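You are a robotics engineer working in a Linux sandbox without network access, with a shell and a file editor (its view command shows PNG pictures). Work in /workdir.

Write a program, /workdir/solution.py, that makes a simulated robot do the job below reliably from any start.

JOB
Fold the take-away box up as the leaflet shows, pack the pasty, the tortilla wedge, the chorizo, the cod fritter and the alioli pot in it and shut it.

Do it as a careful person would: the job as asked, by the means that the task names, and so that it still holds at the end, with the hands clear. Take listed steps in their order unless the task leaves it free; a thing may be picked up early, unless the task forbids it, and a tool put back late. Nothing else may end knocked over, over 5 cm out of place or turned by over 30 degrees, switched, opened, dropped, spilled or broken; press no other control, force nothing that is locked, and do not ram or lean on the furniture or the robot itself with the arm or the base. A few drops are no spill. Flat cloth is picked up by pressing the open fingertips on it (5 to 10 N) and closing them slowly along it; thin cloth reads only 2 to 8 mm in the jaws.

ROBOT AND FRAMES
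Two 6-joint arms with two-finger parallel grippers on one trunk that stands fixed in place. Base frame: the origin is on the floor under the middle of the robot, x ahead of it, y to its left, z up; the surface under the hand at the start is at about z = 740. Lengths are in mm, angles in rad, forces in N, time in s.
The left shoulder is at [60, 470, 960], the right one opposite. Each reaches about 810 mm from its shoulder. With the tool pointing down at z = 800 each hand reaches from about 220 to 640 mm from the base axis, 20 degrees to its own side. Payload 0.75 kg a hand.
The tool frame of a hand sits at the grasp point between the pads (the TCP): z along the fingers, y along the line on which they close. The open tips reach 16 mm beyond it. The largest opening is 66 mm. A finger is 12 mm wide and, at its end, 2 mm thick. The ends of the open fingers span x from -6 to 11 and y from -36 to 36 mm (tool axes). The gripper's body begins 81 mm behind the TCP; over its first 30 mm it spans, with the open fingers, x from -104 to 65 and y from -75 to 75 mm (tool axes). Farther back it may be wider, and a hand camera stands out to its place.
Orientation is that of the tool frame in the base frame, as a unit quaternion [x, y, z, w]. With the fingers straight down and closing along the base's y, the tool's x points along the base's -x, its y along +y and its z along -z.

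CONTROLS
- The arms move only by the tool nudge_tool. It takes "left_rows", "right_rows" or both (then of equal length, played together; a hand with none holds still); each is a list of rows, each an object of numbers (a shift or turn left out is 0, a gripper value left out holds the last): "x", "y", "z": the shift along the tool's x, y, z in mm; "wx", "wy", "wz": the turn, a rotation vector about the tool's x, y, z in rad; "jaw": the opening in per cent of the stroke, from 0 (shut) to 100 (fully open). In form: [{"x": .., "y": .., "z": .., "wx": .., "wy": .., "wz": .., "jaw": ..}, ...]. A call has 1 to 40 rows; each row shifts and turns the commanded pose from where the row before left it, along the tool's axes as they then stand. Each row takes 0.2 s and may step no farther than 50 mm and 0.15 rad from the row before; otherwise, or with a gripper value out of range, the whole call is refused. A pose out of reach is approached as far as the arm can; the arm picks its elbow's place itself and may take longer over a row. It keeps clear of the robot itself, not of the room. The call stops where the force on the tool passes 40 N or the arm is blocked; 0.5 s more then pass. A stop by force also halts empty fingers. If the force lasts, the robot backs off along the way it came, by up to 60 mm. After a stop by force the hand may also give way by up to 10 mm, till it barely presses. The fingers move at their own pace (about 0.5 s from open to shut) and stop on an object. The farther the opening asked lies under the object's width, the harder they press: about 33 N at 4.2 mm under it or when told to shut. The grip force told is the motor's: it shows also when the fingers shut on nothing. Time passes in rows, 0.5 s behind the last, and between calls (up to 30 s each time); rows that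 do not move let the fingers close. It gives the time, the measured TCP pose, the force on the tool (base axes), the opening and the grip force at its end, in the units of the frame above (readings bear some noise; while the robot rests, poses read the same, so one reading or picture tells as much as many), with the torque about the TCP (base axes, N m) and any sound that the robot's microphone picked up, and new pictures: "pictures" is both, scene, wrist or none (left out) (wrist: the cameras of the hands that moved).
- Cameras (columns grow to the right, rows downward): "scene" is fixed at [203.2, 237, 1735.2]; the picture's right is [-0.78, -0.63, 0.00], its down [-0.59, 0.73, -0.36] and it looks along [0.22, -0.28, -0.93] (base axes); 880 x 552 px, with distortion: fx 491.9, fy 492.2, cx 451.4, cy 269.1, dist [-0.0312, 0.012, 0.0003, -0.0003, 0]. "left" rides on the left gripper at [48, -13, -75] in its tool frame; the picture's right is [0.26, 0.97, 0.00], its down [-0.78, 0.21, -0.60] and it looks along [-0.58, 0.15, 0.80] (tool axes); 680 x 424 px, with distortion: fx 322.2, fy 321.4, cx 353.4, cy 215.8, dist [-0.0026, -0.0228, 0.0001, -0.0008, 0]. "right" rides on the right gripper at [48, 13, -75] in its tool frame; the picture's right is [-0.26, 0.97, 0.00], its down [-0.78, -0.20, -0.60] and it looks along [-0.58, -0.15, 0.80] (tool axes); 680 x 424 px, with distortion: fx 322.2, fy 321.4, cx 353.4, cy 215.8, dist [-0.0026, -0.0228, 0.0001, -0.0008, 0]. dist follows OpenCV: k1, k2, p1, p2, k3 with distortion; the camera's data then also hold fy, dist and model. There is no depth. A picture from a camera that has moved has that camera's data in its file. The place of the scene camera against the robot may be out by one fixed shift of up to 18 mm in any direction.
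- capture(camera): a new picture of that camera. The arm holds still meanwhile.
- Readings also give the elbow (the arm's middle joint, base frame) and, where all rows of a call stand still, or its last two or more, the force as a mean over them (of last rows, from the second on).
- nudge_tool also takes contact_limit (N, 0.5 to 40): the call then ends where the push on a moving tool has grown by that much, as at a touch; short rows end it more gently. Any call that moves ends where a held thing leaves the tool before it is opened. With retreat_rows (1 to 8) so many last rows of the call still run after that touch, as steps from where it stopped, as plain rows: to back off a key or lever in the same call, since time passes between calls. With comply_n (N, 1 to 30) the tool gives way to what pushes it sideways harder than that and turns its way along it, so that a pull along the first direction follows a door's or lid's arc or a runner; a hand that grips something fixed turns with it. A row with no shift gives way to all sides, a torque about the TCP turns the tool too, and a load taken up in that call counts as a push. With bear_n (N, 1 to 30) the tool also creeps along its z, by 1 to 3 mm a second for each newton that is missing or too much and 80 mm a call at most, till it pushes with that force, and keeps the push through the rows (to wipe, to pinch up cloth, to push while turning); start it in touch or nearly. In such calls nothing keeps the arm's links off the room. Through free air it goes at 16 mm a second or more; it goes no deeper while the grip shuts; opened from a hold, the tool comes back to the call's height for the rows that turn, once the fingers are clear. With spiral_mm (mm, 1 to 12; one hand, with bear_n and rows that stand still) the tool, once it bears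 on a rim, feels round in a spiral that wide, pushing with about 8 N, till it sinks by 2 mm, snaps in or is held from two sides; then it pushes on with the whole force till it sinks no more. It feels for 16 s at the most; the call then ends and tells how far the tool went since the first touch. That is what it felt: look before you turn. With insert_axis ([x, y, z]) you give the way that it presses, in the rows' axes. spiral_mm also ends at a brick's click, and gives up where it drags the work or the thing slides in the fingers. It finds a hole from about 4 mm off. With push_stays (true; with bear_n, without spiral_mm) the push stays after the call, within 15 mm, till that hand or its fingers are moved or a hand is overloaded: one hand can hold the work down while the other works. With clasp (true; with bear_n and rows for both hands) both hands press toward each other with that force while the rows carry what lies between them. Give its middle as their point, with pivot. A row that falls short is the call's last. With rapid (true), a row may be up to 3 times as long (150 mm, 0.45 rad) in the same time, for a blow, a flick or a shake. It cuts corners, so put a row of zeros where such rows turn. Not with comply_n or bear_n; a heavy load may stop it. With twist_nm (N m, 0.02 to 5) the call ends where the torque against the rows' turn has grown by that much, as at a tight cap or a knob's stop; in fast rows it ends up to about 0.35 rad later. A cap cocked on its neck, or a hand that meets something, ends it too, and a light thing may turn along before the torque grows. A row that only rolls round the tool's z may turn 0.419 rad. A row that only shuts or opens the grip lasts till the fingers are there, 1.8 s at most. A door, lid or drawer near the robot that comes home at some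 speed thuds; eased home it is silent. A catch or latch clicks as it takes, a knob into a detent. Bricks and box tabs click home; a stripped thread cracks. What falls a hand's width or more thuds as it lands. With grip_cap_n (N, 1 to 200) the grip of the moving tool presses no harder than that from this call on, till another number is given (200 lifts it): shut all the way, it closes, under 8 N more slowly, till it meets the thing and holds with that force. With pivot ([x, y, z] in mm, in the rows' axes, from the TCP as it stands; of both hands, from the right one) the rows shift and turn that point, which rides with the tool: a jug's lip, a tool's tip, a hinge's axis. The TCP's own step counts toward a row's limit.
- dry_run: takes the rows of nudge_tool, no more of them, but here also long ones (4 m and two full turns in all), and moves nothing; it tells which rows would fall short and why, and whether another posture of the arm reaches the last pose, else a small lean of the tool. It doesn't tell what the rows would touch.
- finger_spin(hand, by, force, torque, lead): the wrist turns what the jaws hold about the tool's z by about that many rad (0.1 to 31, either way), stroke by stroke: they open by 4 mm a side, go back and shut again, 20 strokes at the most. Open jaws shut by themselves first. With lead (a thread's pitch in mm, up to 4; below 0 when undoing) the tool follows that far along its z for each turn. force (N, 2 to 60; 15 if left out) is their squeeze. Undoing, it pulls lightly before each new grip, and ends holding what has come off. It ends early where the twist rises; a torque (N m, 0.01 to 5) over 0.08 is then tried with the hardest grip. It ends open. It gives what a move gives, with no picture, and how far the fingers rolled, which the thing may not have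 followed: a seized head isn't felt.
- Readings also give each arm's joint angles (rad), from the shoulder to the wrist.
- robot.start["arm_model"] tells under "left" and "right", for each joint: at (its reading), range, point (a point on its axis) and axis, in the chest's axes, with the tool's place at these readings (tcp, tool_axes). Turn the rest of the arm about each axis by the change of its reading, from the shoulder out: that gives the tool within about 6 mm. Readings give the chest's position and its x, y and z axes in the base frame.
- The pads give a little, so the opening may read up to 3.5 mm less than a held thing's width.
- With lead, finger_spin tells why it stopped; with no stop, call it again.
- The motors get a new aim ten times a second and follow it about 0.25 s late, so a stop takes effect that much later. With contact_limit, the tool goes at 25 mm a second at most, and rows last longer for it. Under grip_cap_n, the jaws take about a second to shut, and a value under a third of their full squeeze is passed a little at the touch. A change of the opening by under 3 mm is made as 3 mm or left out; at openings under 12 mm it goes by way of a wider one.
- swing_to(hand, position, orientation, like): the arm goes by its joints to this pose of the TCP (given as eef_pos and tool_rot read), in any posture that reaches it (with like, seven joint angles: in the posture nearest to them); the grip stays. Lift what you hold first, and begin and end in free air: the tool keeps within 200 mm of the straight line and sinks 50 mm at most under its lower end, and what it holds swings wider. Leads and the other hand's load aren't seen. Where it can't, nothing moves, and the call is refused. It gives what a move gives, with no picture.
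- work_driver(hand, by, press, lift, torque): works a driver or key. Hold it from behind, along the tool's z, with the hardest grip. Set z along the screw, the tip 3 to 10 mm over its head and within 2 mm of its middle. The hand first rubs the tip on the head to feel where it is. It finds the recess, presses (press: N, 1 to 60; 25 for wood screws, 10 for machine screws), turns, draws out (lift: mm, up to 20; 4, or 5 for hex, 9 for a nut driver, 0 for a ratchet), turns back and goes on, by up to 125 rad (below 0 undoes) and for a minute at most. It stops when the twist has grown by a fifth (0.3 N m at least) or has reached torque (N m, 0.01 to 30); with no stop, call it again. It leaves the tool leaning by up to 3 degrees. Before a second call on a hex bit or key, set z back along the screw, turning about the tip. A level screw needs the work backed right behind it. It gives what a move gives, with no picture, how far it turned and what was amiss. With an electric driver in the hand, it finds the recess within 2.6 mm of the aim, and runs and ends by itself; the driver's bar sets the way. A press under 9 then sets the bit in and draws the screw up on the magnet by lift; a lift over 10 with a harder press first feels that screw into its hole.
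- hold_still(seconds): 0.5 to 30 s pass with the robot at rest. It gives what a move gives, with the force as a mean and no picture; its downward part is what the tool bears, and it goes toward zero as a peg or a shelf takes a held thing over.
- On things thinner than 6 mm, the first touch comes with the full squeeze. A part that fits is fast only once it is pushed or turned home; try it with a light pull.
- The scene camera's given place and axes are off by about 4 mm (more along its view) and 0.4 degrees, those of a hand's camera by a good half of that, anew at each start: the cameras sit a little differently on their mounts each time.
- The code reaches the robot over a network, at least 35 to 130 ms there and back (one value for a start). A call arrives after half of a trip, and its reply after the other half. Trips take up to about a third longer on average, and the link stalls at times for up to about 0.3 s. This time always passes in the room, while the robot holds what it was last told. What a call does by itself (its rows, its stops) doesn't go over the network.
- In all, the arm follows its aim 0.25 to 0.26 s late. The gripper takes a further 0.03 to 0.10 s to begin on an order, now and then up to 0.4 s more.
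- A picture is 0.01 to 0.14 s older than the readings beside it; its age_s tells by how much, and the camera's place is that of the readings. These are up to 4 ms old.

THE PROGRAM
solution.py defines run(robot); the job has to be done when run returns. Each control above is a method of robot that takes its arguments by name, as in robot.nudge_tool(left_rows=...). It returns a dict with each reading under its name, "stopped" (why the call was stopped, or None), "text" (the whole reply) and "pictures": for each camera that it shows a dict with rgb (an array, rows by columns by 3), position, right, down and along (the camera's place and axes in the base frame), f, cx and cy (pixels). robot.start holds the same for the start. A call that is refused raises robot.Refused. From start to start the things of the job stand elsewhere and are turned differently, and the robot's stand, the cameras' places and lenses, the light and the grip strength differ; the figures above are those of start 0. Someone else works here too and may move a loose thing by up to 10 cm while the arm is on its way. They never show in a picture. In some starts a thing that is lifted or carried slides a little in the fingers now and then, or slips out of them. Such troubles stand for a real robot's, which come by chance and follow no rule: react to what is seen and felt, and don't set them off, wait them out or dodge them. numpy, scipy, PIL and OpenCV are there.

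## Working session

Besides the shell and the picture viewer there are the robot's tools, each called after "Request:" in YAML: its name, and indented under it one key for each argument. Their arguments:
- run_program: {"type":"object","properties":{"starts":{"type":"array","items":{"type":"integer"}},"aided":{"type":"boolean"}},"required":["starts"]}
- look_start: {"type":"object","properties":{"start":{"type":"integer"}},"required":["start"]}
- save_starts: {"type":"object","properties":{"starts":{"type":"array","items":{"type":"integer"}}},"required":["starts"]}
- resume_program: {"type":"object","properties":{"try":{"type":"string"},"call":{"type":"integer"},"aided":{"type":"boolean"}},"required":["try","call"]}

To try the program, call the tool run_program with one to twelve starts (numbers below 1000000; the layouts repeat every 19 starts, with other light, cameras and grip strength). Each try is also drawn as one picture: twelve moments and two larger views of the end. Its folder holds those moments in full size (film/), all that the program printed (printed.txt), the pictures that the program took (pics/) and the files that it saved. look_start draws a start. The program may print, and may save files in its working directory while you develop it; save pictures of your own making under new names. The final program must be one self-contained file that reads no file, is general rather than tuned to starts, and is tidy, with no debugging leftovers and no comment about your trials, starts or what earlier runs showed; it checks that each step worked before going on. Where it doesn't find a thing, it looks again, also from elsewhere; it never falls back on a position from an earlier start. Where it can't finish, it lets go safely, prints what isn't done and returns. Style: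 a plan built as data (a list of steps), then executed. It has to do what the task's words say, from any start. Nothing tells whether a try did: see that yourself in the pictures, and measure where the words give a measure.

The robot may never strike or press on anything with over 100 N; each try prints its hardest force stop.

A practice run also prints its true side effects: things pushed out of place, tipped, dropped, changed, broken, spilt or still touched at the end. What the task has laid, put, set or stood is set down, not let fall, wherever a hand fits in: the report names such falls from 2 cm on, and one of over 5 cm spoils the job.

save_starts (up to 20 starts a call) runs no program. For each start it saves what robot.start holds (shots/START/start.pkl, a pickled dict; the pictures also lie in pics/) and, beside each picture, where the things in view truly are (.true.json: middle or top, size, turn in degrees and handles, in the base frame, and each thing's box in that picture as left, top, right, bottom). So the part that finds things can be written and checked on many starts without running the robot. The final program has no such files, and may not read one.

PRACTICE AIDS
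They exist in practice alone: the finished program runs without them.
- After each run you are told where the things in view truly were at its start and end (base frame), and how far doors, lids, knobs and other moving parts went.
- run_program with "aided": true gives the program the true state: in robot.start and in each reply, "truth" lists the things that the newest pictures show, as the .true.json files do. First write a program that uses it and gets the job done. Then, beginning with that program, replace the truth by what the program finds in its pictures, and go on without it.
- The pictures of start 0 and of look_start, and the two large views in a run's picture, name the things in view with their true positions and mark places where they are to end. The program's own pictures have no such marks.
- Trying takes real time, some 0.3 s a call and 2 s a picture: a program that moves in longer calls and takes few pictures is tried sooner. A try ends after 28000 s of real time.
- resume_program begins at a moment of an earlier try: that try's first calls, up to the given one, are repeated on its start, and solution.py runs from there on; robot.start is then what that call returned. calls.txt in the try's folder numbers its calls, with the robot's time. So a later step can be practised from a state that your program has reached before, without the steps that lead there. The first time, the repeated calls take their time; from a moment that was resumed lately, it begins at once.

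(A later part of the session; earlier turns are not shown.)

```bash
cd /workdir; cat dev/close.py dev/plan.py
```

```text
# ---------------------------------------------------------------- shutting

AJAR = 58  # with the lid bent no farther than this, the flap hangs well above the front wall


def swing_lid(bench):
    """The right hand blocks the front wall; the left pushes the lid over, sliding down it to stand the back wall up.

    The push has to come close to the lid's crease: if that gives first, the wings run into the ears.
    """
    left, right, box = bench.left, bench.right, bench.box

    def block(off, z):
        return Pose(box.place((0, 104 + off, z)), box.R @ hand(-90, 45, -90), gap=0)

    def behind(back, lid, r, dip, gap, push=0, off=0, drag=0):
        shape = box.folded({"back": back, "lid": lid})
        R = box.R @ rx(-rad(dip)) @ axes(EY, -EZ)
        return Pose(shape.place((0, -149.5 - r, -off), "lid"), R, fingertip(-1, gap), gap,
                    shape.frame("lid")[1] @ vec(0, drag, push))

    if box.folds["back"] < 35:
        now = box.folds["back"], box.folds["lid"], 178, 21, 12, 0
        rising = [(30, 36, 150, 12, 12, 1, 0, 1), (34, 37, 70, 16, 24, 2, 0, 2), (45, 36, 15, 29, 24, 3, 0, 3),
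                  (68, 34, 12, 32, 28, 5, 0, 2)]
    else:
        now, rising = (box.folds["back"], box.folds["lid"], 12, 32, 28, 0), []
    keys = [(*now, 14, 0), (*now, 0, 0), *rising, (91, 33, 12, 32, 33, 7, 0, 1), (91, 35, 45, 34, OPEN, 7, 0, 0),
            (91, 48, 45, 42, OPEN, 6, 0, 2), (91, AJAR, 45, 49, OPEN, 6, 0, 1)]
    start = behind(*keys[0])
    bench.approach(right, block(30, 70))
    bench.line(right, [block(12, 27), block(2, 27)], step=15); say('stop', right)
    bench.travel(left, start._replace(point=start.point - 50 * box.R[:, 1]), box)
    bench.line(left, [start]); say('under')
    for a, b in zip(keys, keys[1:]):
        bench.line(left, sweep(behind, [a, b], (4, 2, 10, 5, 8, 2, 4, 2)), loose=True); say(str(b))
    bench.line(left, [astride_rear(box, AJAR)] * 2, loose=True); say('astride')
    bench.line(right, [block(40, 70)])


def astride_rear(box, lid, forward=0):
    """One finger on the back wall and one on the half-shut lid."""
    shape = box.folded({"back": 90, "lid": lid})
    top, wall = shape.place((0, -194.5, 0), "lid"), shape.place((0, -130, 0), "back")
    gap = np.linalg.norm(top - wall) + 0.8
    return Pose(wall, axes(np.cross(top - wall, box.R[:, 0]), wall - top), fingertip(1, gap), gap,
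                forward * box.R[:, 1] - 6 * EZ)


def shut(bench):
    """With the left hand astride the rear, the right one bends the flap in behind the front wall and presses the lid home."""
    left, right, box = bench.left, bench.right, bench.box

    def astride_flap(lid, flap, off=0, wide=0, down=0, back=0):
        shape = box.folded({"back": 90, "lid": lid, "flap": flap})
        top, face = shape.place((0, -302.5, 0), "lid"), shape.place((0, -369.5, -wide), "flap")
        gap = min(np.linalg.norm(face - top) + 0.8, OPEN)
        R = axes(np.cross(face - top, box.R[:, 0]), top - face)
        return Pose(top - off * R[:, 2], R, fingertip(1, gap), gap, -down * EZ - back * box.R[:, 1])

    def on_lid(lid, down):
        top = box.folded({"back": 90, "lid": lid}).place((0, -302.5, 0), "lid")
        return Pose(top, box.R @ hand(-90, 4, -90), fingertip(1, OPEN), OPEN, -down * EZ)

    swing_lid(bench)
    bend = np.clip(box.folds["flap"], 45, 76)
    keys = [(62, bend, 42, 10, 0, 0), (65, bend, 0, 10, 0, 0), (69, 76, 0, 4, 1, 0), (71, 110, 0, 0, 2, 5),
            (78, 110, 0, 0, 2, 5), (81.5, 106, 0, 0, 2, 5)]
    rear = [(AJAR, 0), (AJAR, 0), (AJAR, 0), (60, 5), (65, 5), (66, 5)]
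    bench.travel(right, astride_flap(*keys[0]), box.folded({"back": 90, "lid": 62}))
    for k in range(len(keys) - 1):
        poses = sweep(astride_flap, keys[k:k + 2], (2, 5, 10, 5, 2, 2))
        backing = [astride_rear(box, *values) for values in np.linspace(*rear[k:k + 2], len(poses) + 1)[1:]]
        bench.together({right: poses, left: backing}, loose=True); say(str(keys[k + 1]), right)
        if right.shortfall() > 13:
            raise Trouble("the flap has caught on the front wall")
    bench.together({right: [on_lid(82, 3)], left: [astride_rear(box, 66)]}, loose=True); say('open', right)
    for lid, down in ((85, 4), (90, 4), (90, 15)):
        bench.line(right, [on_lid(lid, down)], step=4, loose=True); say(str((lid, down)), right)
    for arm in (left, right):
        here = Pose(*arm.pose(arm.aim), np.zeros(3))
        bench.line(arm, [here.drawn_back(length) for length in (0, 10, 90)], step=15); say('off', arm)
    bench.box = box.folded({"back": 89, "lid": 92, "flap": 87})
    park(bench, right)


# ---------------------------------------------------------------- the plan

class Step(NamedTuple):
    """What to do, with what, and between which angles the creases then have to be seen."""
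    name: str
    do: Callable
    given: tuple = ()
    folds: dict = {}


def ear_step(where, end):
    panel, x, y = f"{where} {end} ear", 1 if where == "far" else -1, 1 if end == "front" else -1
    return Step(f"fold in the {panel}", fold_ear, (panel, x, y), {panel: (70, 110)})


def wing_steps(wing, sign):
    return [Step(f"fold the {wing}", fold_wing, (wing, sign), {wing: (58, 110)}),
            Step(f"press the crease of the {wing}", nip_wing, (wing, sign), {wing: (84, 110)})]


PLAN = [
    Step("find the blank", find_blank),
    Step("gauge the left arm", gauge, ("left", (130, -230), 12)),
    Step("gauge the right arm", gauge, ("right", (-170, -370), 10)),
    Step("find the food", find_tray),
    Step("take hold of the flap", hold_flap),
    Step("fold up the near side", fold_side, (Grip("near side", (-123, 0), 15, 1), (425, 320), 144.5), {"near side": (74, 100)}),
    Step("fold up the far side", fold_side, (Grip("far side", (124, 40), 205, 1), (350, 335), -96.5), {"far side": (74, 100)}),
    ear_step("far", "back"), ear_step("far", "front"), ear_step("near", "front"), ear_step("near", "back"),
    Step("crease the front wall", crease_front, (), {"front": (15, 60), "rim": (50, 100)}),
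    Step("roll the front wall over the ears", roll_over, (), {"front": (82, 100), "near side": (74, 100), "far side": (74, 100)}),
    Step("click the tabs into their slots", latch, (), {"front": (85, 95)}),
    Step("fold up the back wall", raise_back, (), {"back": (10, 45), "lid": (10, 45)}),
    Step("turn the box toward the food", turn_round),
    *wing_steps("near wing", -1), *wing_steps("far wing", 1),
    Step("fold the flap", fold_flap, (), {"flap": (65, 95)}),
    Step("draw the box near", draw_near),
    *(Step(f"pack the {name}", pack, (name,)) for name in FOODS),
    Step("shut the box", shut, (), {"back": (82, 97), "lid": (84, 100), "flap": (70, 110)}),
]


def let_go(bench, arm):
    """Opens the hand and draws it back as far as it will go."""
    here = Pose(*arm.pose(), np.zeros(3), min(arm.gap + 25, OPEN))
    for back, up in ((0, 0), (0, 0), (20, 0), (45, 15), (60, 40)):
        with suppress(Trouble):
            bench.line(arm, [here.drawn_back(back).raised(up)] * 2, step=12, loose=True, grip_cap_n=200)


def back_off(bench, keep_flap):
    """Frees the hands after a mishap; the right one first sets down what it holds."""
    let_go(bench, bench.left)
    if bench.way_down and bench.right.gap > 0.8:
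        with suppress(Trouble):
            bench.line(bench.right, bench.way_down, step=12, loose=True)
    if not (keep_flap and has_card(bench.right)):
        bench.way_down = []
        let_go(bench, bench.right)


def attempt(bench, step):
    """Does a step and checks it, and tries again after a mishap. Gives the last trouble, or None."""
    trouble = None
    for _ in range(4):
        try:
            if trouble:
                back_off(bench, keep_flap=True)
                if bench.box:
                    bench.look(*step.folds)
            step.do(bench, *step.given)
            folds = bench.look(*step.folds).folds if step.folds else {}
            for panel, (least, most) in step.folds.items():
                if not least <= folds[panel] <= most:
                    raise Trouble(f"the {panel} stands at {folds[panel]:.0f} degrees")
            return None
        except (Trouble, ValueError) as error:  # a ValueError comes of a picture with nothing to measure
            trouble = str(error); note('TROUBLE', trouble)
    return trouble


def run(robot):
    bench = Bench(robot)
    for number, step in enumerate(PLAN):
        trouble = attempt(bench, step)
        if trouble:
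            back_off(bench, keep_flap=False)
            print(f"Gave up, as {trouble}. Not done: {', '.join(left.name for left in PLAN[number:])}.")
            return
    print("The box is folded, packed and shut.")
```

```bash
cd /workdir; cat dev/fold.py
```

```text
# ---------------------------------------------------------------- folding the base

def steps(*marks, by=5.0):
    """Values that run from each mark to the next in even steps, without the first."""
    return np.concatenate([np.linspace(a, b, int(abs(b - a) / by) + 2)[1:] for a, b in zip(marks, marks[1:])])


def sweep(make, keys, per):
    """Poses made from values that run evenly from each key to the next."""
    poses = []
    for a, b in zip(keys, keys[1:]):
        count = int(np.abs(np.subtract(b, a) / per).max()) + 1
        poses += [make(*values) for values in np.linspace(a, b, count + 1)[1:]]
    return poses


class Crease:
    """The plane across a crease, for one hand: out runs toward the free edge of the unfolded panel."""

    def __init__(self, box, panel, inner, shift=(0, 0, 0)):
        parent, point, out, _ = PANELS[panel]
        self.origin = box.place(point + shift, parent)
        R = box.frame(parent)[1]
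        self.out, self.up, self.inner = R @ out, R[:, 2], inner

    def way(self, angle):
        return np.cos(rad(angle)) * self.out + np.sin(rad(angle)) * self.up

    def on(self, angle, r, lift=0.0):
        """A point of the panel, r from the crease and lift above its middle plane."""
        return self.origin + r * self.way(angle) + lift * self.way(angle + 90)

    def tool(self, angle):
        """Jaws across the crease, the fingers pointing at it along the panel as folded by this angle."""
        return axes(-self.way(angle), self.inner * self.way(angle + 90))


class Grip(NamedTuple):
    """A hold on the faces of a panel: where the fingertips lie on the flat blank, and where they point."""
    panel: str
    spot: tuple
    bearing: float
    inner: int

    def pose(self, box, back=0.0, gap=None, push=np.zeros(3)):
        p, R = box.frame(self.panel)
        tool = R @ axes(rz(rad(self.bearing)) @ EX, self.inner * EZ)
        return Pose(p + R @ vec(*self.spot, CARD / 2) - back * tool[:, 2], tool, gap=gap, push=push)


FLAP = Grip("flap", (0, -355), 90, 1)
LINER = Grip("liner", (0, 182), -90, -1)


def has_card(arm):
    return 0.8 < arm.gap < 8


def check_grip(arm, panel):
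    if not has_card(arm):
        raise Trouble(f"the {arm.side} hand has no hold on the {panel}")


def riding(arm, box, panel="floor"):
    """A function that gives the hand's pose for another shape or place of the box, as it now sits on this panel."""
    (p, R), (P, Q) = box.frame(panel), arm.pose(arm.aim)

    def pose(other, push=np.zeros(3)):
        shift, swing = other.frame(panel)
        return Pose(shift + swing @ R.T @ (P - p), swing @ R.T @ Q, np.zeros(3), push=push)

    return pose


def lies_at(box, goal, shift=12, swing=4):
    return np.linalg.norm(box.p - goal.p) < shift and abs(wrap(rad(box.yaw - goal.yaw))) < rad(swing)


def slide(bench):
    """Presses both left fingertips on the floor of the blank and takes it to where both hands can work on it."""
    arm = bench.left

    def pose(b, press=0):
        return Pose(b.place((0, -50, CARD)), hand(b.yaw), gap=OPEN, push=-press * EZ)

    for _ in range(4):
        box = bench.look()
        goal = box.lying(max(385, bench.edge + 112), np.clip(box.p[1], 345, 365), 0)
        if lies_at(box, goal, 22, 16):
            return
        beyond = box.lying(*(goal.p + 0.15 * (goal.p - box.p) + 5 * unit(goal.p - box.p))[:2], -0.3 * box.yaw)
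        bench.press(arm, pose(box), 12)
        bench.line(arm, [pose(beyond, 12)], step=10)
        bench.lift_off(arm)
        bench.box = goal.lying(*goal.p[:2], box.yaw)
    raise Trouble("the blank has not come along")


def lift_lid(bench, x=-20):
    """The left hand holds the blank down while one right finger bears on the end of the flap and raises it."""
    left, right, box = bench.left, bench.right, bench.box
    spot = box.place((x, -40 if "near side" in box.folds else -125, CARD))
    bench.press(left, Pose(spot, box.R @ hand(180, 33, -90), vec(-0.6, 0, 16), OPEN), 22)
    crease, length = Crease(box.folded({"back": 0}), "lid", 1, (x, 0, 0)), 233

    def tip(angle, back=-2, lift=-1.0, down=0, push=0, tool=None):
        return Pose(crease.on(angle, length + back, lift), crease.tool(tool or 82 - angle / 2), fingertip(-1, OPEN), OPEN,
                    -down * EZ - push * crease.way(angle))

    def hook(a):
        return tip(a, np.interp(a, (0, 40), (-6, -26)), tool=np.interp(a, (20, 60), (55, 42)))

    bench.travel(right, tip(0, 10, 80), box)
    for push in (19, 22):
        bench.line(right, [tip(0, 8, 8)], step=15)
        bench.line(right, [tip(0, 6.5), tip(0, 6.5, down=14)], step=3)
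        bench.line(right, [tip(0, down=d, push=p) for d, p in ((11, 0), (11, 7), (11, 8), (16, 13), (17, push), (17, push))], step=12); say('against', right)
        bench.line(right, [tip(0, down=d, push=push) for d in (12, 8, 4, 0)]
                   + [tip(a, push=push) for a in np.r_[steps(0, 3, by=1), steps(3, 29, by=2.5)]], step=12); say('raised', right)
        borne = right.shortfall() < 0.55 * push
        if borne or scan_fold(bench.views(right, "both"), box, "lid").folds.get("lid", 0) > 18:
            break
        bench.line(right, [tip(29, 14), tip(0, 14, 60)])
    else:
        raise Trouble("the finger slips off the flap")
    bench.line(right, [tip(a, push=push) for a in steps(29, 9, by=4)] + [tip(9), tip(9, 14), tip(0, 14, 4, tool=55)]); say('back', right)
    bench.line(right, [tip(0, -6, 4, tool=55)] + [hook(a) for a in steps(0, 58, by=4)]); say('top', right)
    bench.line(right, [hook(a) for a in steps(58, 20, by=6)], step=30)
    box = box.folded({"back": 0, "lid": 27, "flap": 8})
    bench.line(right, [FLAP.pose(box, gap=g) for g in (OPEN, 0, 0, 0)], grip_cap_n=200); say('held', right)
    bench.lift_off(left)
    if has_card(right):
        bench.box = box


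def hold_flap(bench):
    """Sees to it that the right hand has the flap, by which it steadies, rolls and moves the box."""
    right, box = bench.right, bench.box
    if not has_card(right):
        slope = box.folds.get("lid", 0) + box.folds.get("back", 0)
        if slope < 11:
            slide(bench)
            lift_lid(bench)
        else:
            steep = box.folded({"flap": max(40 - slope, 8)})
            level = box.folded({"lid": box.folds["lid"] + max(27 - slope, 0), "flap": 8})
            bench.approach(right, FLAP.pose(steep, back=50, gap=OPEN))
            bench.line(right, [FLAP.pose(steep)] + [FLAP.pose(level, gap=g) for g in (OPEN, 0, 0, 0)], step=15, grip_cap_n=200)
            bench.box = level
        check_grip(right, "flap")
        bench.look()
    p, R = right.pose(right.aim)
    _, y, z = R[:, 2] @ bench.box.frame("lid")[1]
    bench.box, bench.way_down = bench.box.folded({"flap": np.degrees(np.arctan2(-z, y))}), [Pose(p, R, np.zeros(3))]
    return riding(right, bench.box, "flap")


def bring(bench, x, y):
    """Drags the box there by its flap. Gives the box, and the right hand's pose as a function of the box."""
    for _ in range(3):
        flap, goal = hold_flap(bench), bench.box.lying(max(x, bench.edge + 103), y, 0)
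        if lies_at(bench.box, goal):
            return bench.box, flap
        bench.way_down = []
        bench.line(bench.right, [flap(goal)], step=15)
        bench.box = goal
        bench.look()
    raise Trouble("the box doesn't follow the hand")


def rolled(box, edge, angle):
    """The box rolled about a lengthwise edge that stays on the table."""
    return box.tipped(vec(edge, 0, 0), EY * np.sign(edge), angle)


def fold_side(bench, grip, place, edge, roll=27, deep=-10):
    """The right hand rolls the box to bring the side off the table; the left takes it and folds it well past upright.

    The fresh crease is stiff and needs a deep grip; a shallow one then leaves the hand room to fold it all the way.
    """
    left, right = bench.left, bench.right
    box, flap = bring(bench, *place)

    def at(angle, tilt=0, **options):
        return grip.pose(rolled(box, edge, tilt).folded({grip.panel: angle}), **options)

    first = max(32, box.folds.get(grip.panel, 0))
    bench.line(right, [flap(rolled(box, edge, a)) for a in steps(0, roll)]); say('rolled', right)
    bench.travel(left, at(first, roll - 2, back=75, gap=OPEN), rolled(box, edge, roll))
    bench.line(left, [at(first, roll - 2, back=deep)], step=15); say('around')
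    bench.line(left, [at(first, roll - 2, back=deep, gap=0)] * 4, grip_cap_n=200); say('shut')
    check_grip(left, grip.panel)
    path = np.linspace((first, roll - 2), (max(first, 67), 0), 10)[1:]
    bench.together({left: [at(*values, back=deep) for values in path],
                    right: [flap(rolled(box, edge, tilt)) for _, tilt in path]}, step=30); say('laid')
    bench.line(left, [at(a, back=deep, push=-3 * EZ) for a in steps(path[-1, 0], 120, 75, by=6)], step=30); say('creased')
    bench.line(left, [at(70, back=deep, gap=20)] * 2 + [at(70)] * 2 + [at(70, gap=0)] * 3, step=30); say('regrip')
    check_grip(left, grip.panel)
    bench.line(left, [at(a, push=-3 * EZ) for a in steps(70, 141)], step=30); say('over')
    bench.call("hold_still", seconds=3)
    bench.line(left, [at(a) for a in steps(141, 84, by=7)], step=30)
    bench.line(left, [at(84, gap=30)] * 2 + [at(82, back=80)]); say('free')
    bench.box = box.folded({grip.panel: 79})


def fold_ear(bench, ear, x, y):
    """Takes the ear from above and turns it in, well past square; x and y are the signs of its corner."""
    arm = bench.left
    box, _ = bring(bench, 395, 330)

    def merit(grip):
        poses = [grip.pose(box, back=50)] + [grip.pose(box.folded({ear: a})) for a in steps(0, 155, by=8)]
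        return min(bench.ease(arm, poses), 1)

    grip = max((Grip(ear, (126 * x, 128 * y), 90 + 90 * x + slant * x * y, inner)
                for slant in (0, 12, 24) for inner in (-y, y)), key=merit); note(grip, merit(grip))

    def at(angle, **options):
        return grip.pose(box.folded({grip.panel: angle}), **options)

    first = box.folds.get(grip.panel, 0)
    bench.travel(arm, at(first, back=50, gap=40), box)
    bench.line(arm, [at(first)], step=15)
    bench.line(arm, [at(first, gap=0)] * 3 + [at(a) for a in steps(first, 155, by=6)], step=30); say('over')
    check_grip(arm, grip.panel)
    bench.call("hold_still", seconds=3)
    bench.line(arm, [at(a) for a in steps(155, 100, by=6)] + [at(92, gap=26), at(85), at(85, back=50)], step=30); say('free')
    bench.box = box.folded({grip.panel: 84})


def front(wall, rim, liner):
    return {"front": wall, "rim": rim, "liner": liner}


def crease_front(bench, roll=25):
    """Takes the liner, creases the rim along the top of the front wall, and raises that wall part of the way."""
    left, right = bench.left, bench.right
    box, flap = bring(bench, 400, 300)

    def at(wall, rim, liner, along=0, down=0, tilt=0, under=0, **options):
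        shape = rolled(box, -96.5, tilt).folded(front(wall, rim, liner))
        pose = LINER.pose(shape, push=-along * shape.frame("front")[1][:, 1] - down * EZ, **options)
        return pose._replace(point=pose.point - under * shape.R[:, 2])

    if box.folds.get("rim", 0) > 45:
        laid = (*(box.folds.get(panel, 0) for panel in ("front", "rim", "liner")), 0, 0)
        bench.travel(left, at(*laid, back=60, gap=40), box)
        bench.line(left, [at(*laid)] + [at(*laid, gap=0)] * 4, step=15, grip_cap_n=200)
        check_grip(left, "liner")
    else:
        bench.line(right, [flap(rolled(box, -96.5, a)) for a in steps(0, roll)]); say('rolled', right)
        first, taut, laid = (11, 13, 11, 0, 0, roll - 2), (15, 14, 12, 10, 0, roll - 2), (24, 32, 13, 14, 0, 0)
        bench.travel(left, at(*first, under=14, back=75, gap=OPEN), rolled(box, -96.5, roll))
        bench.line(left, [at(*first, under=14), at(*first, under=4)], step=15); say('around')
        bench.line(left, [at(*first, gap=0)] * 4, grip_cap_n=200); say('shut')
        check_grip(left, "liner")
        bench.line(left, sweep(at, [first, taut], 6))
        path = np.linspace(taut, laid, 9)[1:]
        bench.together({left: [at(*values) for values in path],
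                        right: [flap(rolled(box, -96.5, values[-1])) for values in path]}, step=30); say('laid')
    bench.line(right, [flap(box.folded({"lid": a})) for a in steps(box.folds["lid"], 52)], step=30)
    bench.box = box = box.folded({"lid": 52})
    bench.way_down = [flap(box)]
    keys = [laid[:5], (38, 74, 14, 12, 0), (14, 118, 14, 8, 3), (30, 108, 10, 13, 0), (55, 92, 6, 15, 0), (82, 66, 5, 14, 0),
            (36, 70, 5, 0, 0)]
    for a, b in zip(keys, keys[1:]):
        bench.line(left, sweep(at, [a, b], 5), step=30); say(str(b))
        if b[0] > 80 or b[1] > 110:
            bench.call("hold_still", seconds=3)
    bench.line(left, [at(32, 70, 5, gap=30)] * 2 + [at(32, 70, 5, back=60)], step=30); say('free')
    bench.box = box.folded(front(30, 70, 4))


def roll_over(bench):
    """The outer finger stands the front wall up and backs it, while the inner one rolls the liner down inside."""
    arm = bench.left
    box, _ = bring(bench, 400, 300)

    def outer(wall, height):
        return box.folded({"front": wall}).place((0, 101.5 + height, 0), "front")

    def tool(lean):
        return box.R @ axes(rx(-rad(lean)) @ -EZ, EY)

    def behind(wall, push=0):
        return Pose(outer(wall, 49) + np.interp(wall, (30, 90), (9, 10)) * tool(4)[:, 2], tool(4), fingertip(1, OPEN), OPEN,
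                    -push * (box.R[:, 1] + 0.25 * EZ))

    def astride(wall, depth, lean, gap, down, inward):
        return Pose(outer(wall, 48 - depth), tool(lean), fingertip(1, gap), gap, -inward * box.R[:, 1] - down * EZ)

    def swung(y, z, lean, down, inward, gap=None):
        width = (103 - y) * np.cos(rad(lean)) + max(-lean - 5.5, 0) * 0.017 * (49.5 - z)
        return Pose(box.place((0, y, z)), tool(lean), fingertip(-1, width), width if gap is None else gap,
                    -inward * box.R[:, 1] - down * EZ)

    start = box.folds["front"]
    ready = behind(start)._replace(point=behind(start).point + 8 * box.R[:, 1])
    bench.travel(arm, ready.raised(70), box)
    bench.line(arm, [ready] + [behind(w, 7 * min((w - start) / 30, 1)) for w in steps(start, 80)], step=12); say('A')
    keys = [(80, 8, 4, OPEN, 2, 7), (80, 8, 52, OPEN, 2, 7), (80, 8, 52, 42, 2, 6), (77, 8, 10, 42, 7, 2), (90, 8, 10, 42, 7, 12),
            (90, 8, 40, 50, 2, 12), (90, 9, 10, 48, 5, 10)]
    for a, b in zip(keys, keys[1:]):
        bench.line(arm, sweep(astride, [a, b], (3, 3, 6, 5, 4, 4)), loose=True); say(str(b))
    keys = [(55.5, 47, 10, 5, 10), (58, 34, 2, 12, 8), (62, 25, -4, 16, 7), (68, 18, -7, 16, 6), (73, 12, -7, 14, 6),
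            (74, 4, -7, 12, 6), (82, 4, -7, 2, 4), (93, 4, -7, 0, 3)]
    for a, b in zip(keys, keys[1:]):
        bench.line(arm, [swung(*values) for values in np.linspace(a, b, 5)[1:]], loose=True); say(str(b))
    for down, inward in ((0, 3), (-4, -3), (0, -7), (-6, 0)):
        bench.line(arm, [swung(93, 4, -7, down, inward, gap=0)] * 6, loose=True); say('E')
        if closed := arm.gap < 12:
            break
    bench.line(arm, [Pose(box.place((0, 98.5, z)), tool(0), gap=30 if closed else OPEN) for z in (11, 11, 11, 11, 90)], loose=True); say('out')
    bench.box = box.folded({**front(90, 80, 100), "near side": 89, "far side": 89} if closed else front(55, 80, 45))


def latch(bench):
    """Pinches wall and liner together and draws them down till the tabs have clicked into the floor."""
    arm, box = bench.left, bench.box

    def at(z, gap, down=0):
        return Pose(box.place((0, 98.3, z)), box.R @ axes(rx(rad(3)) @ -EZ, EY), gap=gap, push=-down * EZ)

    bench.travel(arm, at(90, 30), box)
    bench.line(arm, [at(12, 30)], step=12)
    for force in (15, 19, 13, 25, 16):
        if bench.clicks >= 2:
            break
        for cap in (6, force):
            bench.line(arm, [at(12, 0)] * 7, grip_cap_n=cap, loose=True); say(f'cap{cap}')
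        bench.call("hold_still", seconds=3)
        bench.line(arm, [at(12, 0, 12)] * 5, loose=True); say('down')
        bench.line(arm, [at(12, 30)] * 4, grip_cap_n=200, loose=True); say('open')
    bench.line(arm, [at(90, 30)])
    if bench.clicks < 2:
        raise Trouble("the tabs have not clicked")
    bench.box = box.folded({**front(90, 83, 97), "near front ear": 90, "far front ear": 90})
```

```bash
cd /workdir; cat dev/ctl.py dev/bench.py dev/dbg.py
```

```text
STAND = vec(-400, -900, 0), vec(170, 900, 833)
FOOD_TOP = TABLE + 37


class Rig:
    """The robot: moves its arms and takes its pictures."""

    def __init__(self, robot):
        self.robot = robot
        self.arms = {side: Arm(side, robot.start) for side in ("left", "right")}
        self.left, self.right = self.arms.values()
        self.reply, self.clicks = robot.start, 0
        self.far = 590.0  # the table is known to be free up to this x, and the leaflet behind it leans back
        self.tray = -80.0  # the food stands to the right of this y

    def call(self, name, **arguments):
        try:
            self.reply = getattr(self.robot, name)(**arguments)
        except self.robot.Refused as refusal:
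            raise Trouble(f"the robot refuses: {refusal}") from None
        self.clicks += str(self.reply.get("heard")).count("click")
        for arm in self.arms.values():
            arm.read(self.reply)
        return self.reply

    def anchor(self, arm):
        """Gives the arm an absolute command where it stands, so that the rows have a known origin."""
        q = arm.q - sum(arm.lag(arm.q)) / 2
        p, R = arm.forward(q)
        like = np.insert(q * arm.signs, 2, 0.0)
        self.call("swing_to", hand=arm.side, position=p.tolist(), like=like.tolist(),
                  orientation=Rotation.from_matrix(R).as_quat().tolist())
        arm.take_command(q)

    def play(self, paths, loose=False, **options):
        """Runs each arm along its path of (joint readings, point that pushes, push, opening).

        With loose, it is no mishap that the card slips from between the fingers.
        """
        first, last = 0, len(next(iter(paths.values())))
        while first < last:
            rows, marks = {arm: [] for arm in paths}, []
            while first < last and len(marks) < 37:
                commands = {arm: arm.plan(*path[first][:3]) for arm, path in paths.items()}
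                sizes = [np.linalg.norm(arm.step(command), axis=1) / (47, 0.14) for arm, command in commands.items()]
                count = int(np.max(sizes)) + 1
                for arm, command in commands.items():
                    rows[arm] += [arm.row(q, paths[arm][first][3]) for q in np.linspace(arm.command, command, count + 1)[1:]]
                marks += [first] * count
                first += 1
            reply = self.call("nudge_tool", **{arm.side + "_rows": rows[arm] for arm in paths}, **options)
            stop = reply["stopped"] or next((reply[key] for key in reply if "out of reach" in key), None)
            if not stop:
                continue
            idle = {arm: [(arm.aim, arm.pushed_at, arm.push, None)] * 2 for arm in self.arms.values() if arm not in paths}
            for arm in self.arms.values():  # a stop drops the commands of both arms
                self.anchor(arm)
            if idle:
                self.play(idle, loose=True)
            if not (loose and "left the tool" in stop):
                raise Trouble(stop)
            row = re.search(r"row (\d+)", stop)
            first = marks[min(int(row[1]), len(marks)) - 1 if row else 0]

    def together(self, moves, step=20.0, **options):
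        """Moves each tool straight through its poses, in step with the other."""
        paths = {arm: [] for arm in moves}
        now = {arm: (*arm.pose(arm.aim), arm.push) for arm in moves}
        for poses in zip(*moves.values()):
            count = 1
            for (p, R, before), (target, Q, local, _, push) in zip(now.values(), poses):
                count = max(count, np.linalg.norm(target - p - R @ local) / step, np.linalg.norm(push - before) / 7,
                            np.linalg.norm(turn_vector(R.T @ Q)) * max(150 / step, 9))
            count = int(np.ceil(count))
            for arm, (target, Q, local, gap, push) in zip(moves, poses):
                p, R, before = now[arm]
                start, swing = p + R @ local, turn_vector(R.T @ Q)
                for t in np.arange(1, count + 1) / count:
                    S, point, force = R @ turn(swing * t), start + (target - start) * t, before + (push - before) * t
                    q = arm.reach(point - S @ local, S)
                    paths[arm].append((q, point, force, gap))
                now[arm] = target - Q @ local, Q, push
        self.play(paths, **options)

    def line(self, arm, poses, **options):
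        self.together({arm: poses}, **options)

    def clearance(self, arm, gap, box, fingers=True):
        """A function that tells, for a list of postures, how far the arm keeps from all that is known to be there."""
        other = self.right if arm is self.left else self.left
        middles, radii = other.balls(other.q, other.gap)
        card = box.distances() if box else None

        def measure(postures):
            points, sizes = map(np.concatenate, zip(*(arm.balls(q, gap) for q in postures)))
            behind = np.maximum(self.far - points[:, 0] + 0.36 * (points[:, 2] - TABLE), self.tray - points[:, 1])
            rooms = [points[:, 2] - TABLE, behind * 0.94,
                     block_distance(points, *STAND), block_distance(points, vec(200, -450, 0), vec(700, self.tray, FOOD_TOP)),
                     (np.linalg.norm(points[:, None] - middles, axis=2) - radii).min(1),
                     block_distance(points, arm.shoulder - 130 * EZ, arm.shoulder + 30 * EZ) - 100]
            room = np.min(rooms + ([card(points)] if card else []), 0) - sizes
            return room.reshape(len(postures), -1)[:, 0 if fingers else 8:].min(1)

        return measure

    def ease(self, arm, poses):
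        """How far these poses keep from the arm's limits and from obstacles: 1 is ample, and under 0 won't do."""
        path = [arm.posture(pose) for pose in poses]
        if any(q is None for q in path):
            return -np.inf
        q = np.array(path)
        limits = np.minimum(q - JOINT_RANGE[:, 0], JOINT_RANGE[:, 1] - q).min()
        return min(limits / 0.2, (q[:, 2].min() - 0.35) / 0.2, (q[:, 4].min() - 0.15) / 0.3,
                   (0.8 - np.abs(np.diff(q, axis=0)).max(initial=0)) / 0.3, self.clearance(arm, 30, None, False)(q).min() / 20)

    def travel(self, arm, pose, box):
        """Goes through free air, joint by joint evenly, and by way of other postures where something is in the way."""
        start, goal = arm.aim, arm.reach(pose.point - pose.axes @ pose.local, pose.axes)
        measure = self.clearance(arm, max(arm.gap, pose.gap or 0), box)
        ends = measure([start, goal])

        def postures(vias):
            corners, path = [start, *vias, goal], []
            for a, b in zip(corners, corners[1:]):
                count = int(np.ceil(max(np.abs(b - a)[:3].sum() / 0.07, np.abs(b - a)[3:].sum() / 0.1, 1)))
                path += list(np.linspace(a, b, count + 1)[1:])
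            return path

        def shortfall(path):
            rows = np.arange(1, len(path) + 1)
            wanted = np.minimum(np.minimum(ends[0] - 2 + 2 * rows, ends[1] - 2 + 2 * (len(path) - rows)), 35)
            return (wanted - measure(path)).max()

        def drawn(q):
            p, R = arm.pose(q)
            ways = [arm.solve(p + up * EZ - back * R[:, 2], R) for up, back in ((50, 0), (110, 0), (0, 60), (170, 0))]
            return [way for way in ways if way is not None] + [q - lift * vec(0, 1, 0, 0, 0, 0) for lift in (0.2, 0.4)]

        firsts, lasts = drawn(start), drawn(goal)
        routes = [[]] + [[q] for q in firsts + lasts] + [[a, b] for a in firsts for b in lasts]
        routes += [[a, (a + b) / 2 - vec(0, lift, 0, 0, 0, 0), b] for a in firsts for b in lasts for lift in (0.25, 0.5)]
        best, least = None, np.inf
        for path in sorted(map(postures, routes), key=len):
            short = shortfall(path) if np.min(path, 0)[1] > -1.2 else np.inf
            if short < least:
                best, least = path, short
            if least <= 0:
                break
        if least > 25:
            raise Trouble(f"the {arm.side} hand finds no free way")
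        self.play({arm: [(q, None, np.zeros(3), pose.gap) for q in best]})


class Bench(Rig):
    """The robot with all that it has found out about the table and the box."""

    def __init__(self, robot):
        super().__init__(robot)
        self.scene = camera_place(robot.start["pictures"]["scene"])
        self.white = {camera: table_colour(picture) for camera, picture in robot.start["pictures"].items()}
        self.vantage = 330, 90, 90  # distance, bearing and slope from which the left hand looks at the box
        self.box = None
        self.edge = None  # x of the table's near edge
        self.way_down = []  # the poses by which the right hand can set down what it holds
        self.foods = {}  # where each was last seen
        self.grasps = Counter()  # how often each has been taken

    def views(self, arm, pictures="wrist"):
        taken = self.call("nudge_tool", **{arm.side + "_rows": [{}]}, pictures=pictures)["pictures"]
        places = {arm.side: arm.camera(), "scene": self.scene}
        return [View(taken[camera], place, self.white[camera]) for camera, place in places.items() if camera in taken]

    def viewpoints(self, arm, target, distance, bearing, slope, room=40):
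        """The poses, with room around them, in which the hand's camera looks at the target from this side."""
        lens, view = arm.lens()
        along = -rz(rad(bearing)) @ vec(np.cos(rad(slope)), 0, np.sin(rad(slope)))
        poses = [Pose(target - distance * along, axes(along, rz(rad(roll)) @ EX) @ view.T, lens, OPEN) for roll in range(5, 360, 20)]
        measure = self.clearance(arm, OPEN, self.box)
        return [pose for pose in poses if self.ease(arm, [pose]) > 0.7 and measure([arm.posture(pose)])[0] > room]

    def watch(self, arm, target, distance, bearing, slope):
        """Takes the hand's camera there, or as near as may be, with the picture's length along the table."""
        for more, aside, flatter in itertools.product((0, 40, -40), (0, 45, -45, 90, -90, 180), (0, 12, 24)):
            poses = self.viewpoints(arm, target, distance + more, bearing + aside, slope - flatter)
            if poses:
                pose = max(poses, key=lambda pose: abs((pose.axes @ arm.lens()[1])[1, 0])
                           - 0.2 * np.abs(arm.posture(pose) - arm.aim).max())
                return self.travel(arm, pose, self.box)
        raise Trouble(f"the {arm.side} hand finds no place to look from")

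    def look(self, *changed):
        """Measures the box anew; changed names the creases that may lie anywhere."""
        middle = (2 * self.box.p + self.box.place((0, -246, 0), "lid")) / 3
        for vantage in (self.vantage, (380, 135, 65), (400, 70, 55)):
            self.watch(self.left, middle, *vantage)
            views = self.views(self.left, "both")
            for lost in (False, True):
                spreads = {**dict.fromkeys(self.box.folds, 7 if lost else 2), **dict.fromkeys(changed, 10)}
                box = fit_box(views, search(views, self.box, 140) if lost else self.box, spreads)
                for panel in changed:
                    box = fit_box(views, scan_fold(views, box, panel), spreads)
                borne, belied = np.sum([agreement(view, box) for view in views], 0)
                report(self, box, borne, belied, views)
                if borne > 80 and belied < 0.12 * borne:
                    self.box = box
                    return box
        raise Trouble("the box can't be made out")

    def overview(self):
        return View(self.robot.capture(camera="scene")["pictures"]["scene"], self.scene, self.white["scene"])

    def approach(self, arm, pose):
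        """Takes the hand to a pose beside the box, and makes sure that the box has stayed meanwhile."""
        self.travel(arm, pose, self.box)
        borne, belied = agreement(self.overview(), self.box); note(f'  approach {borne}/{belied}')
        if belied > 12 + 0.3 * borne:
            raise Trouble("the box has been moved")

    def press(self, arm, pose, force):
        """Sets the fingertips down from above on the card at this pose, and presses."""
        self.approach(arm, pose.raised(72))
        self.line(arm, [pose.raised(8)], step=15)
        self.line(arm, [pose, pose._replace(push=-force * EZ)], step=3)

    def lift_off(self, arm):
        here = Pose(*arm.pose(arm.aim), np.zeros(3))
        self.line(arm, [here.raised(height) for height in (0, 8, 85)], step=15)


def table_edge(view):
    """The x at which the bright table begins."""
    xs = np.arange(130.0, 380, 2)
    points = np.stack(np.meshgrid(xs, np.arange(-200.0, 550, 10), [TABLE]), -1)[:, :, 0]
    profile = np.percentile(sample(view.light, view.project(points)), 75, axis=0)
    return xs[2 + np.argmax(profile[4:] - profile[:-4])]


def find_blank(bench):
    """Finds the flat blank in the scene picture, with the arms drawn aside if they hide too much of it."""
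    for arm in bench.arms.values():
        bench.anchor(arm)
    for arm in (None, bench.left, bench.right):
        if arm:
            park(bench, arm)
        view = bench.overview()
        box = fit_box([view], search([view], Box(vec(470, 250, TABLE), np.eye(3)), 220), {})
        borne, belied = agreement(view, box)
        if borne > 110 and belied < 0.1 * borne:
            bench.box, bench.edge = box, table_edge(view)
            bench.far = max(bench.far, box.p[0] + 175)
            return
    raise Trouble("the blank is not to be seen")


def park(bench, arm):
    bench.travel(arm, Pose(vec(380, np.sign(arm.shoulder[1]) * 420, 960), hand(90), gap=OPEN), bench.box)


def gauge(bench, side, stretch, count):
    """Learns how the arm truly stands against its readings, from pictures of the flat blank in many postures."""
    arm, first = bench.arms[side], side == "left"
    if not first:
        bench.look()
    blank = bench.box
    poses = [pose for y, x in zip(np.linspace(*stretch, 4), (-50, 50, -50, 50))
             for distance, bearing, slope in [(270, 0, 90)] + [(210, b, s) for b in range(0, 360, 45) for s in (70, 48)]
             for pose in bench.viewpoints(arm, blank.place((x, y, 0)), distance, bearing, slope, room=60)]
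    postures = np.array([arm.posture(pose) for pose in poses]) * (2, 1, 1, 1, 2, 0.7)
    chosen = [int(np.argmax([pose.point[2] for pose in poses]))]
    while len(chosen) < count:
        apart = np.linalg.norm(postures[:, None] - postures[chosen], axis=2).min(1)
        chosen.append(int(np.argmax(apart - 0.4 * np.linalg.norm(postures - postures.mean(0), axis=1))))
    sights, misfit = [], np.inf
    for index in chosen[:1] + sorted(chosen[1:], key=lambda k: postures[k, 5]):
        bench.travel(arm, poses[index], bench.box)
        view, edges = fit_camera(bench.views(arm)[0], bench.box, 12, 0.04)
        borne, belied = agreement(view, bench.box)
        note(f'{borne}/{belied}', end=' ')
        if borne > 40 and belied < 0.1 * borne:
            sights.append((arm.q, view, edges))
            arm.errors, bench.box, misfit = fit_arm(arm, sights, blank, 1 if first else 0.01)
    note('\n   misfit %.2f' % misfit, np.round(arm.errors[:6] * 1000), arm.errors[6:12])
    if len(sights) < 0.7 * count or misfit > 3:
        bench.box = blank
        bench.look()
        raise Trouble("the pictures don't agree")
    if first:
        park(bench, arm)
        bench.scene = fit_camera(bench.overview(), bench.box, 12, 0.007)[0].place
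        bench.edge += bench.box.p[0] - blank.p[0]

import pickle, os, time, traceback
np.set_printoptions(precision=1,suppress=True,linewidth=200)
LONG={'right side':'near side','left side':'far side','right front ear':'near front ear','left front ear':'far front ear','right back ear':'near back ear','left back ear':'far back ear','front wall':'front','wall top':'rim','inner wall':'liner','back wall':'back','lid':'lid','right lid wing':'near wing','left lid wing':'far wing','lid flap':'flap'}
def short(n): return n if ' ' not in n else ''.join(w[0] for w in n.split())
G={}; LOG=[]
def note(*a,end='\n'): LOG.append(' '.join(map(str,a))+end)
class Spy:
    """Logs each call; keeps the latest truth."""
    def __init__(s,robot):
        s.r=robot; s.start=robot.start; s.Refused=robot.Refused; s.log=[]; s.ang={}; s.n=0; s.box=None; s.things={}; s.see(robot.start)
    def see(s,r):
        s.fresh={}
        for t in r.get('truth',[]):
            s.things[t['name']]=t
            if t['name']=='take-away box': s.box=t
            if 'now' in t and t['name'][14:] in LONG: s.ang[LONG[t['name'][14:]]]=s.fresh[LONG[t['name'][14:]]]=t['now']
        if r.get('heard'): note('   HEARD',r['heard'])
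        if r.get('stopped'): note('   STOP #%d'%s.n,r['stopped'][:110])
    def __getattr__(s,name):
        def f(**k):
            r=getattr(s.r,name)(**k); s.n+=1; s.see(r); s.t=r.get('t',0); s.log.append((name,k,{a:b for a,b in r.items() if a!='pictures'})); return r
        return f
    def state(s): return (f"#{s.n} box {[int(x) for x in s.box['centre']]} y{s.box['yaw']-180:.0f} t{s.box['tilt']:.0f} " if s.box else f'#{s.n} ')+' '.join(f"{short(k)}={v:.0f}" for k,v in s.fresh.items() if abs(v)>1.9)
def say(tag,arm=None):
    spy,b=G['spy'],G['bench']; arm=arm or b.left
    note(' ',tag,spy.state(),'| gap',arm.gap,'F',np.round(b.reply[arm.side+"_wrist_force"]).astype(int),'gf %.0f'%b.reply[arm.side+'_gripper_force'],'err',np.round(arm.pose()[0]-arm.pose(arm.aim)[0]).astype(int))
def report(bench,box,borne,belied,views):
    spy=G['spy']; t=spy.box; G.setdefault('looks',[]).append((spy.n,bench.box.p,bench.box.R,bench.box.folds,box.p,box.R,box.folds,[v.place for v in views],dict(spy.fresh),t))
    note(f'  look #{spy.n} {borne}/{belied}',box.p[:2],'%.1f'%box.yaw,('d %s %.1f'%(box.p[:2]-t['centre'][:2],np.degrees(wrap(rad(box.yaw-t['yaw']+180))))) if t else '',' '.join(f'{short(k)}={v:.0f}'+(f'({spy.fresh[k]:.0f})' if k in spy.fresh else '') for k,v in box.folds.items()))
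def tell(name,spot):
    t=G['spy'].things.get(name); note('  food',name,spot.point[:2],'%.0f'%spot.bearing,('d %s %.0f z %.0f'%(spot.point[:2]-t['centre'][:2],(spot.bearing-t['yaw']+90)%180-90,t['centre'][2])) if t else '')
def snapshot(bench):
    return pickle.dumps(dict(n=G['spy'].n,arms={k:a.__dict__ for k,a in bench.arms.items()},box=bench.box and (bench.box.p,bench.box.R,bench.box.folds),rest=[tuple(p) for p in bench.way_down],foods={k:tuple(v) for k,v in bench.foods.items()},other={k:v for k,v in bench.__dict__.items() if k not in('robot','arms','left','right','reply','box','way_down','foods')}))
def restore(bench,blob):
    d=pickle.loads(blob); G['spy'].n=d['n']; bench.__dict__.update(d['other'])
    for k,a in d['arms'].items(): bench.arms[k].__dict__.update(a)
    bench.box=d['box'] and Box(*d['box']); bench.way_down=[Pose(*p) for p in d['rest']] if isinstance(d['rest'],list) else []; bench.foods={k:Spot(*v) for k,v in d['foods'].items()}
def run(robot):
    spy=G['spy']=Spy(robot); first=0; marks={}; t0=time.time(); done=[]
    if RESUME[0]:
        spy.start=pickle.load(open('/workdir/shots/0/start.pkl','rb')); bench=G['bench']=Bench(spy)
        marks=pickle.load(open(f'/workdir/runs/{RESUME[0]}/marks.pkl','rb')); first=[s.name for s in PLAN].index([n for n in marks if RESUME[1] in n][0]); restore(bench,marks[PLAN[first].name])
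        marks={k:v for k,v in marks.items() if pickle.loads(v)['n']<=spy.n}
    else: bench=G['bench']=Bench(spy)
    try:
        for step in PLAN[first:]:
            marks[step.name]=snapshot(bench); note(f'== {step.name} #{spy.n} t={getattr(spy,"t",0) if "t" in spy.__dict__ else 0:.0f} real={time.time()-t0:.0f}'); k=len(LOG)
            trouble=attempt(bench,step); again=sum('TROUBLE' in l for l in LOG[k:])
            if again: print(step.name,'|',*[l[8:70].strip()+';' for l in LOG[k:] if l.startswith('TROUBLE')])
            if trouble: back_off(bench,False); print('GAVE UP'); break
            if UNTIL and UNTIL in step.name: break
        else: print('ALL DONE')
    except SystemExit: pass
    except Exception: print(traceback.format_exc()[-700:])
    finally:
        print('real %.0f s'%(time.time()-t0))
        open('log.txt','w').write(''.join(LOG)); pickle.dump(spy.log,open('log.pkl','wb')); pickle.dump(marks,open('marks.pkl','wb')); pickle.dump(G.get('looks'),open('looks.pkl','wb'))
```

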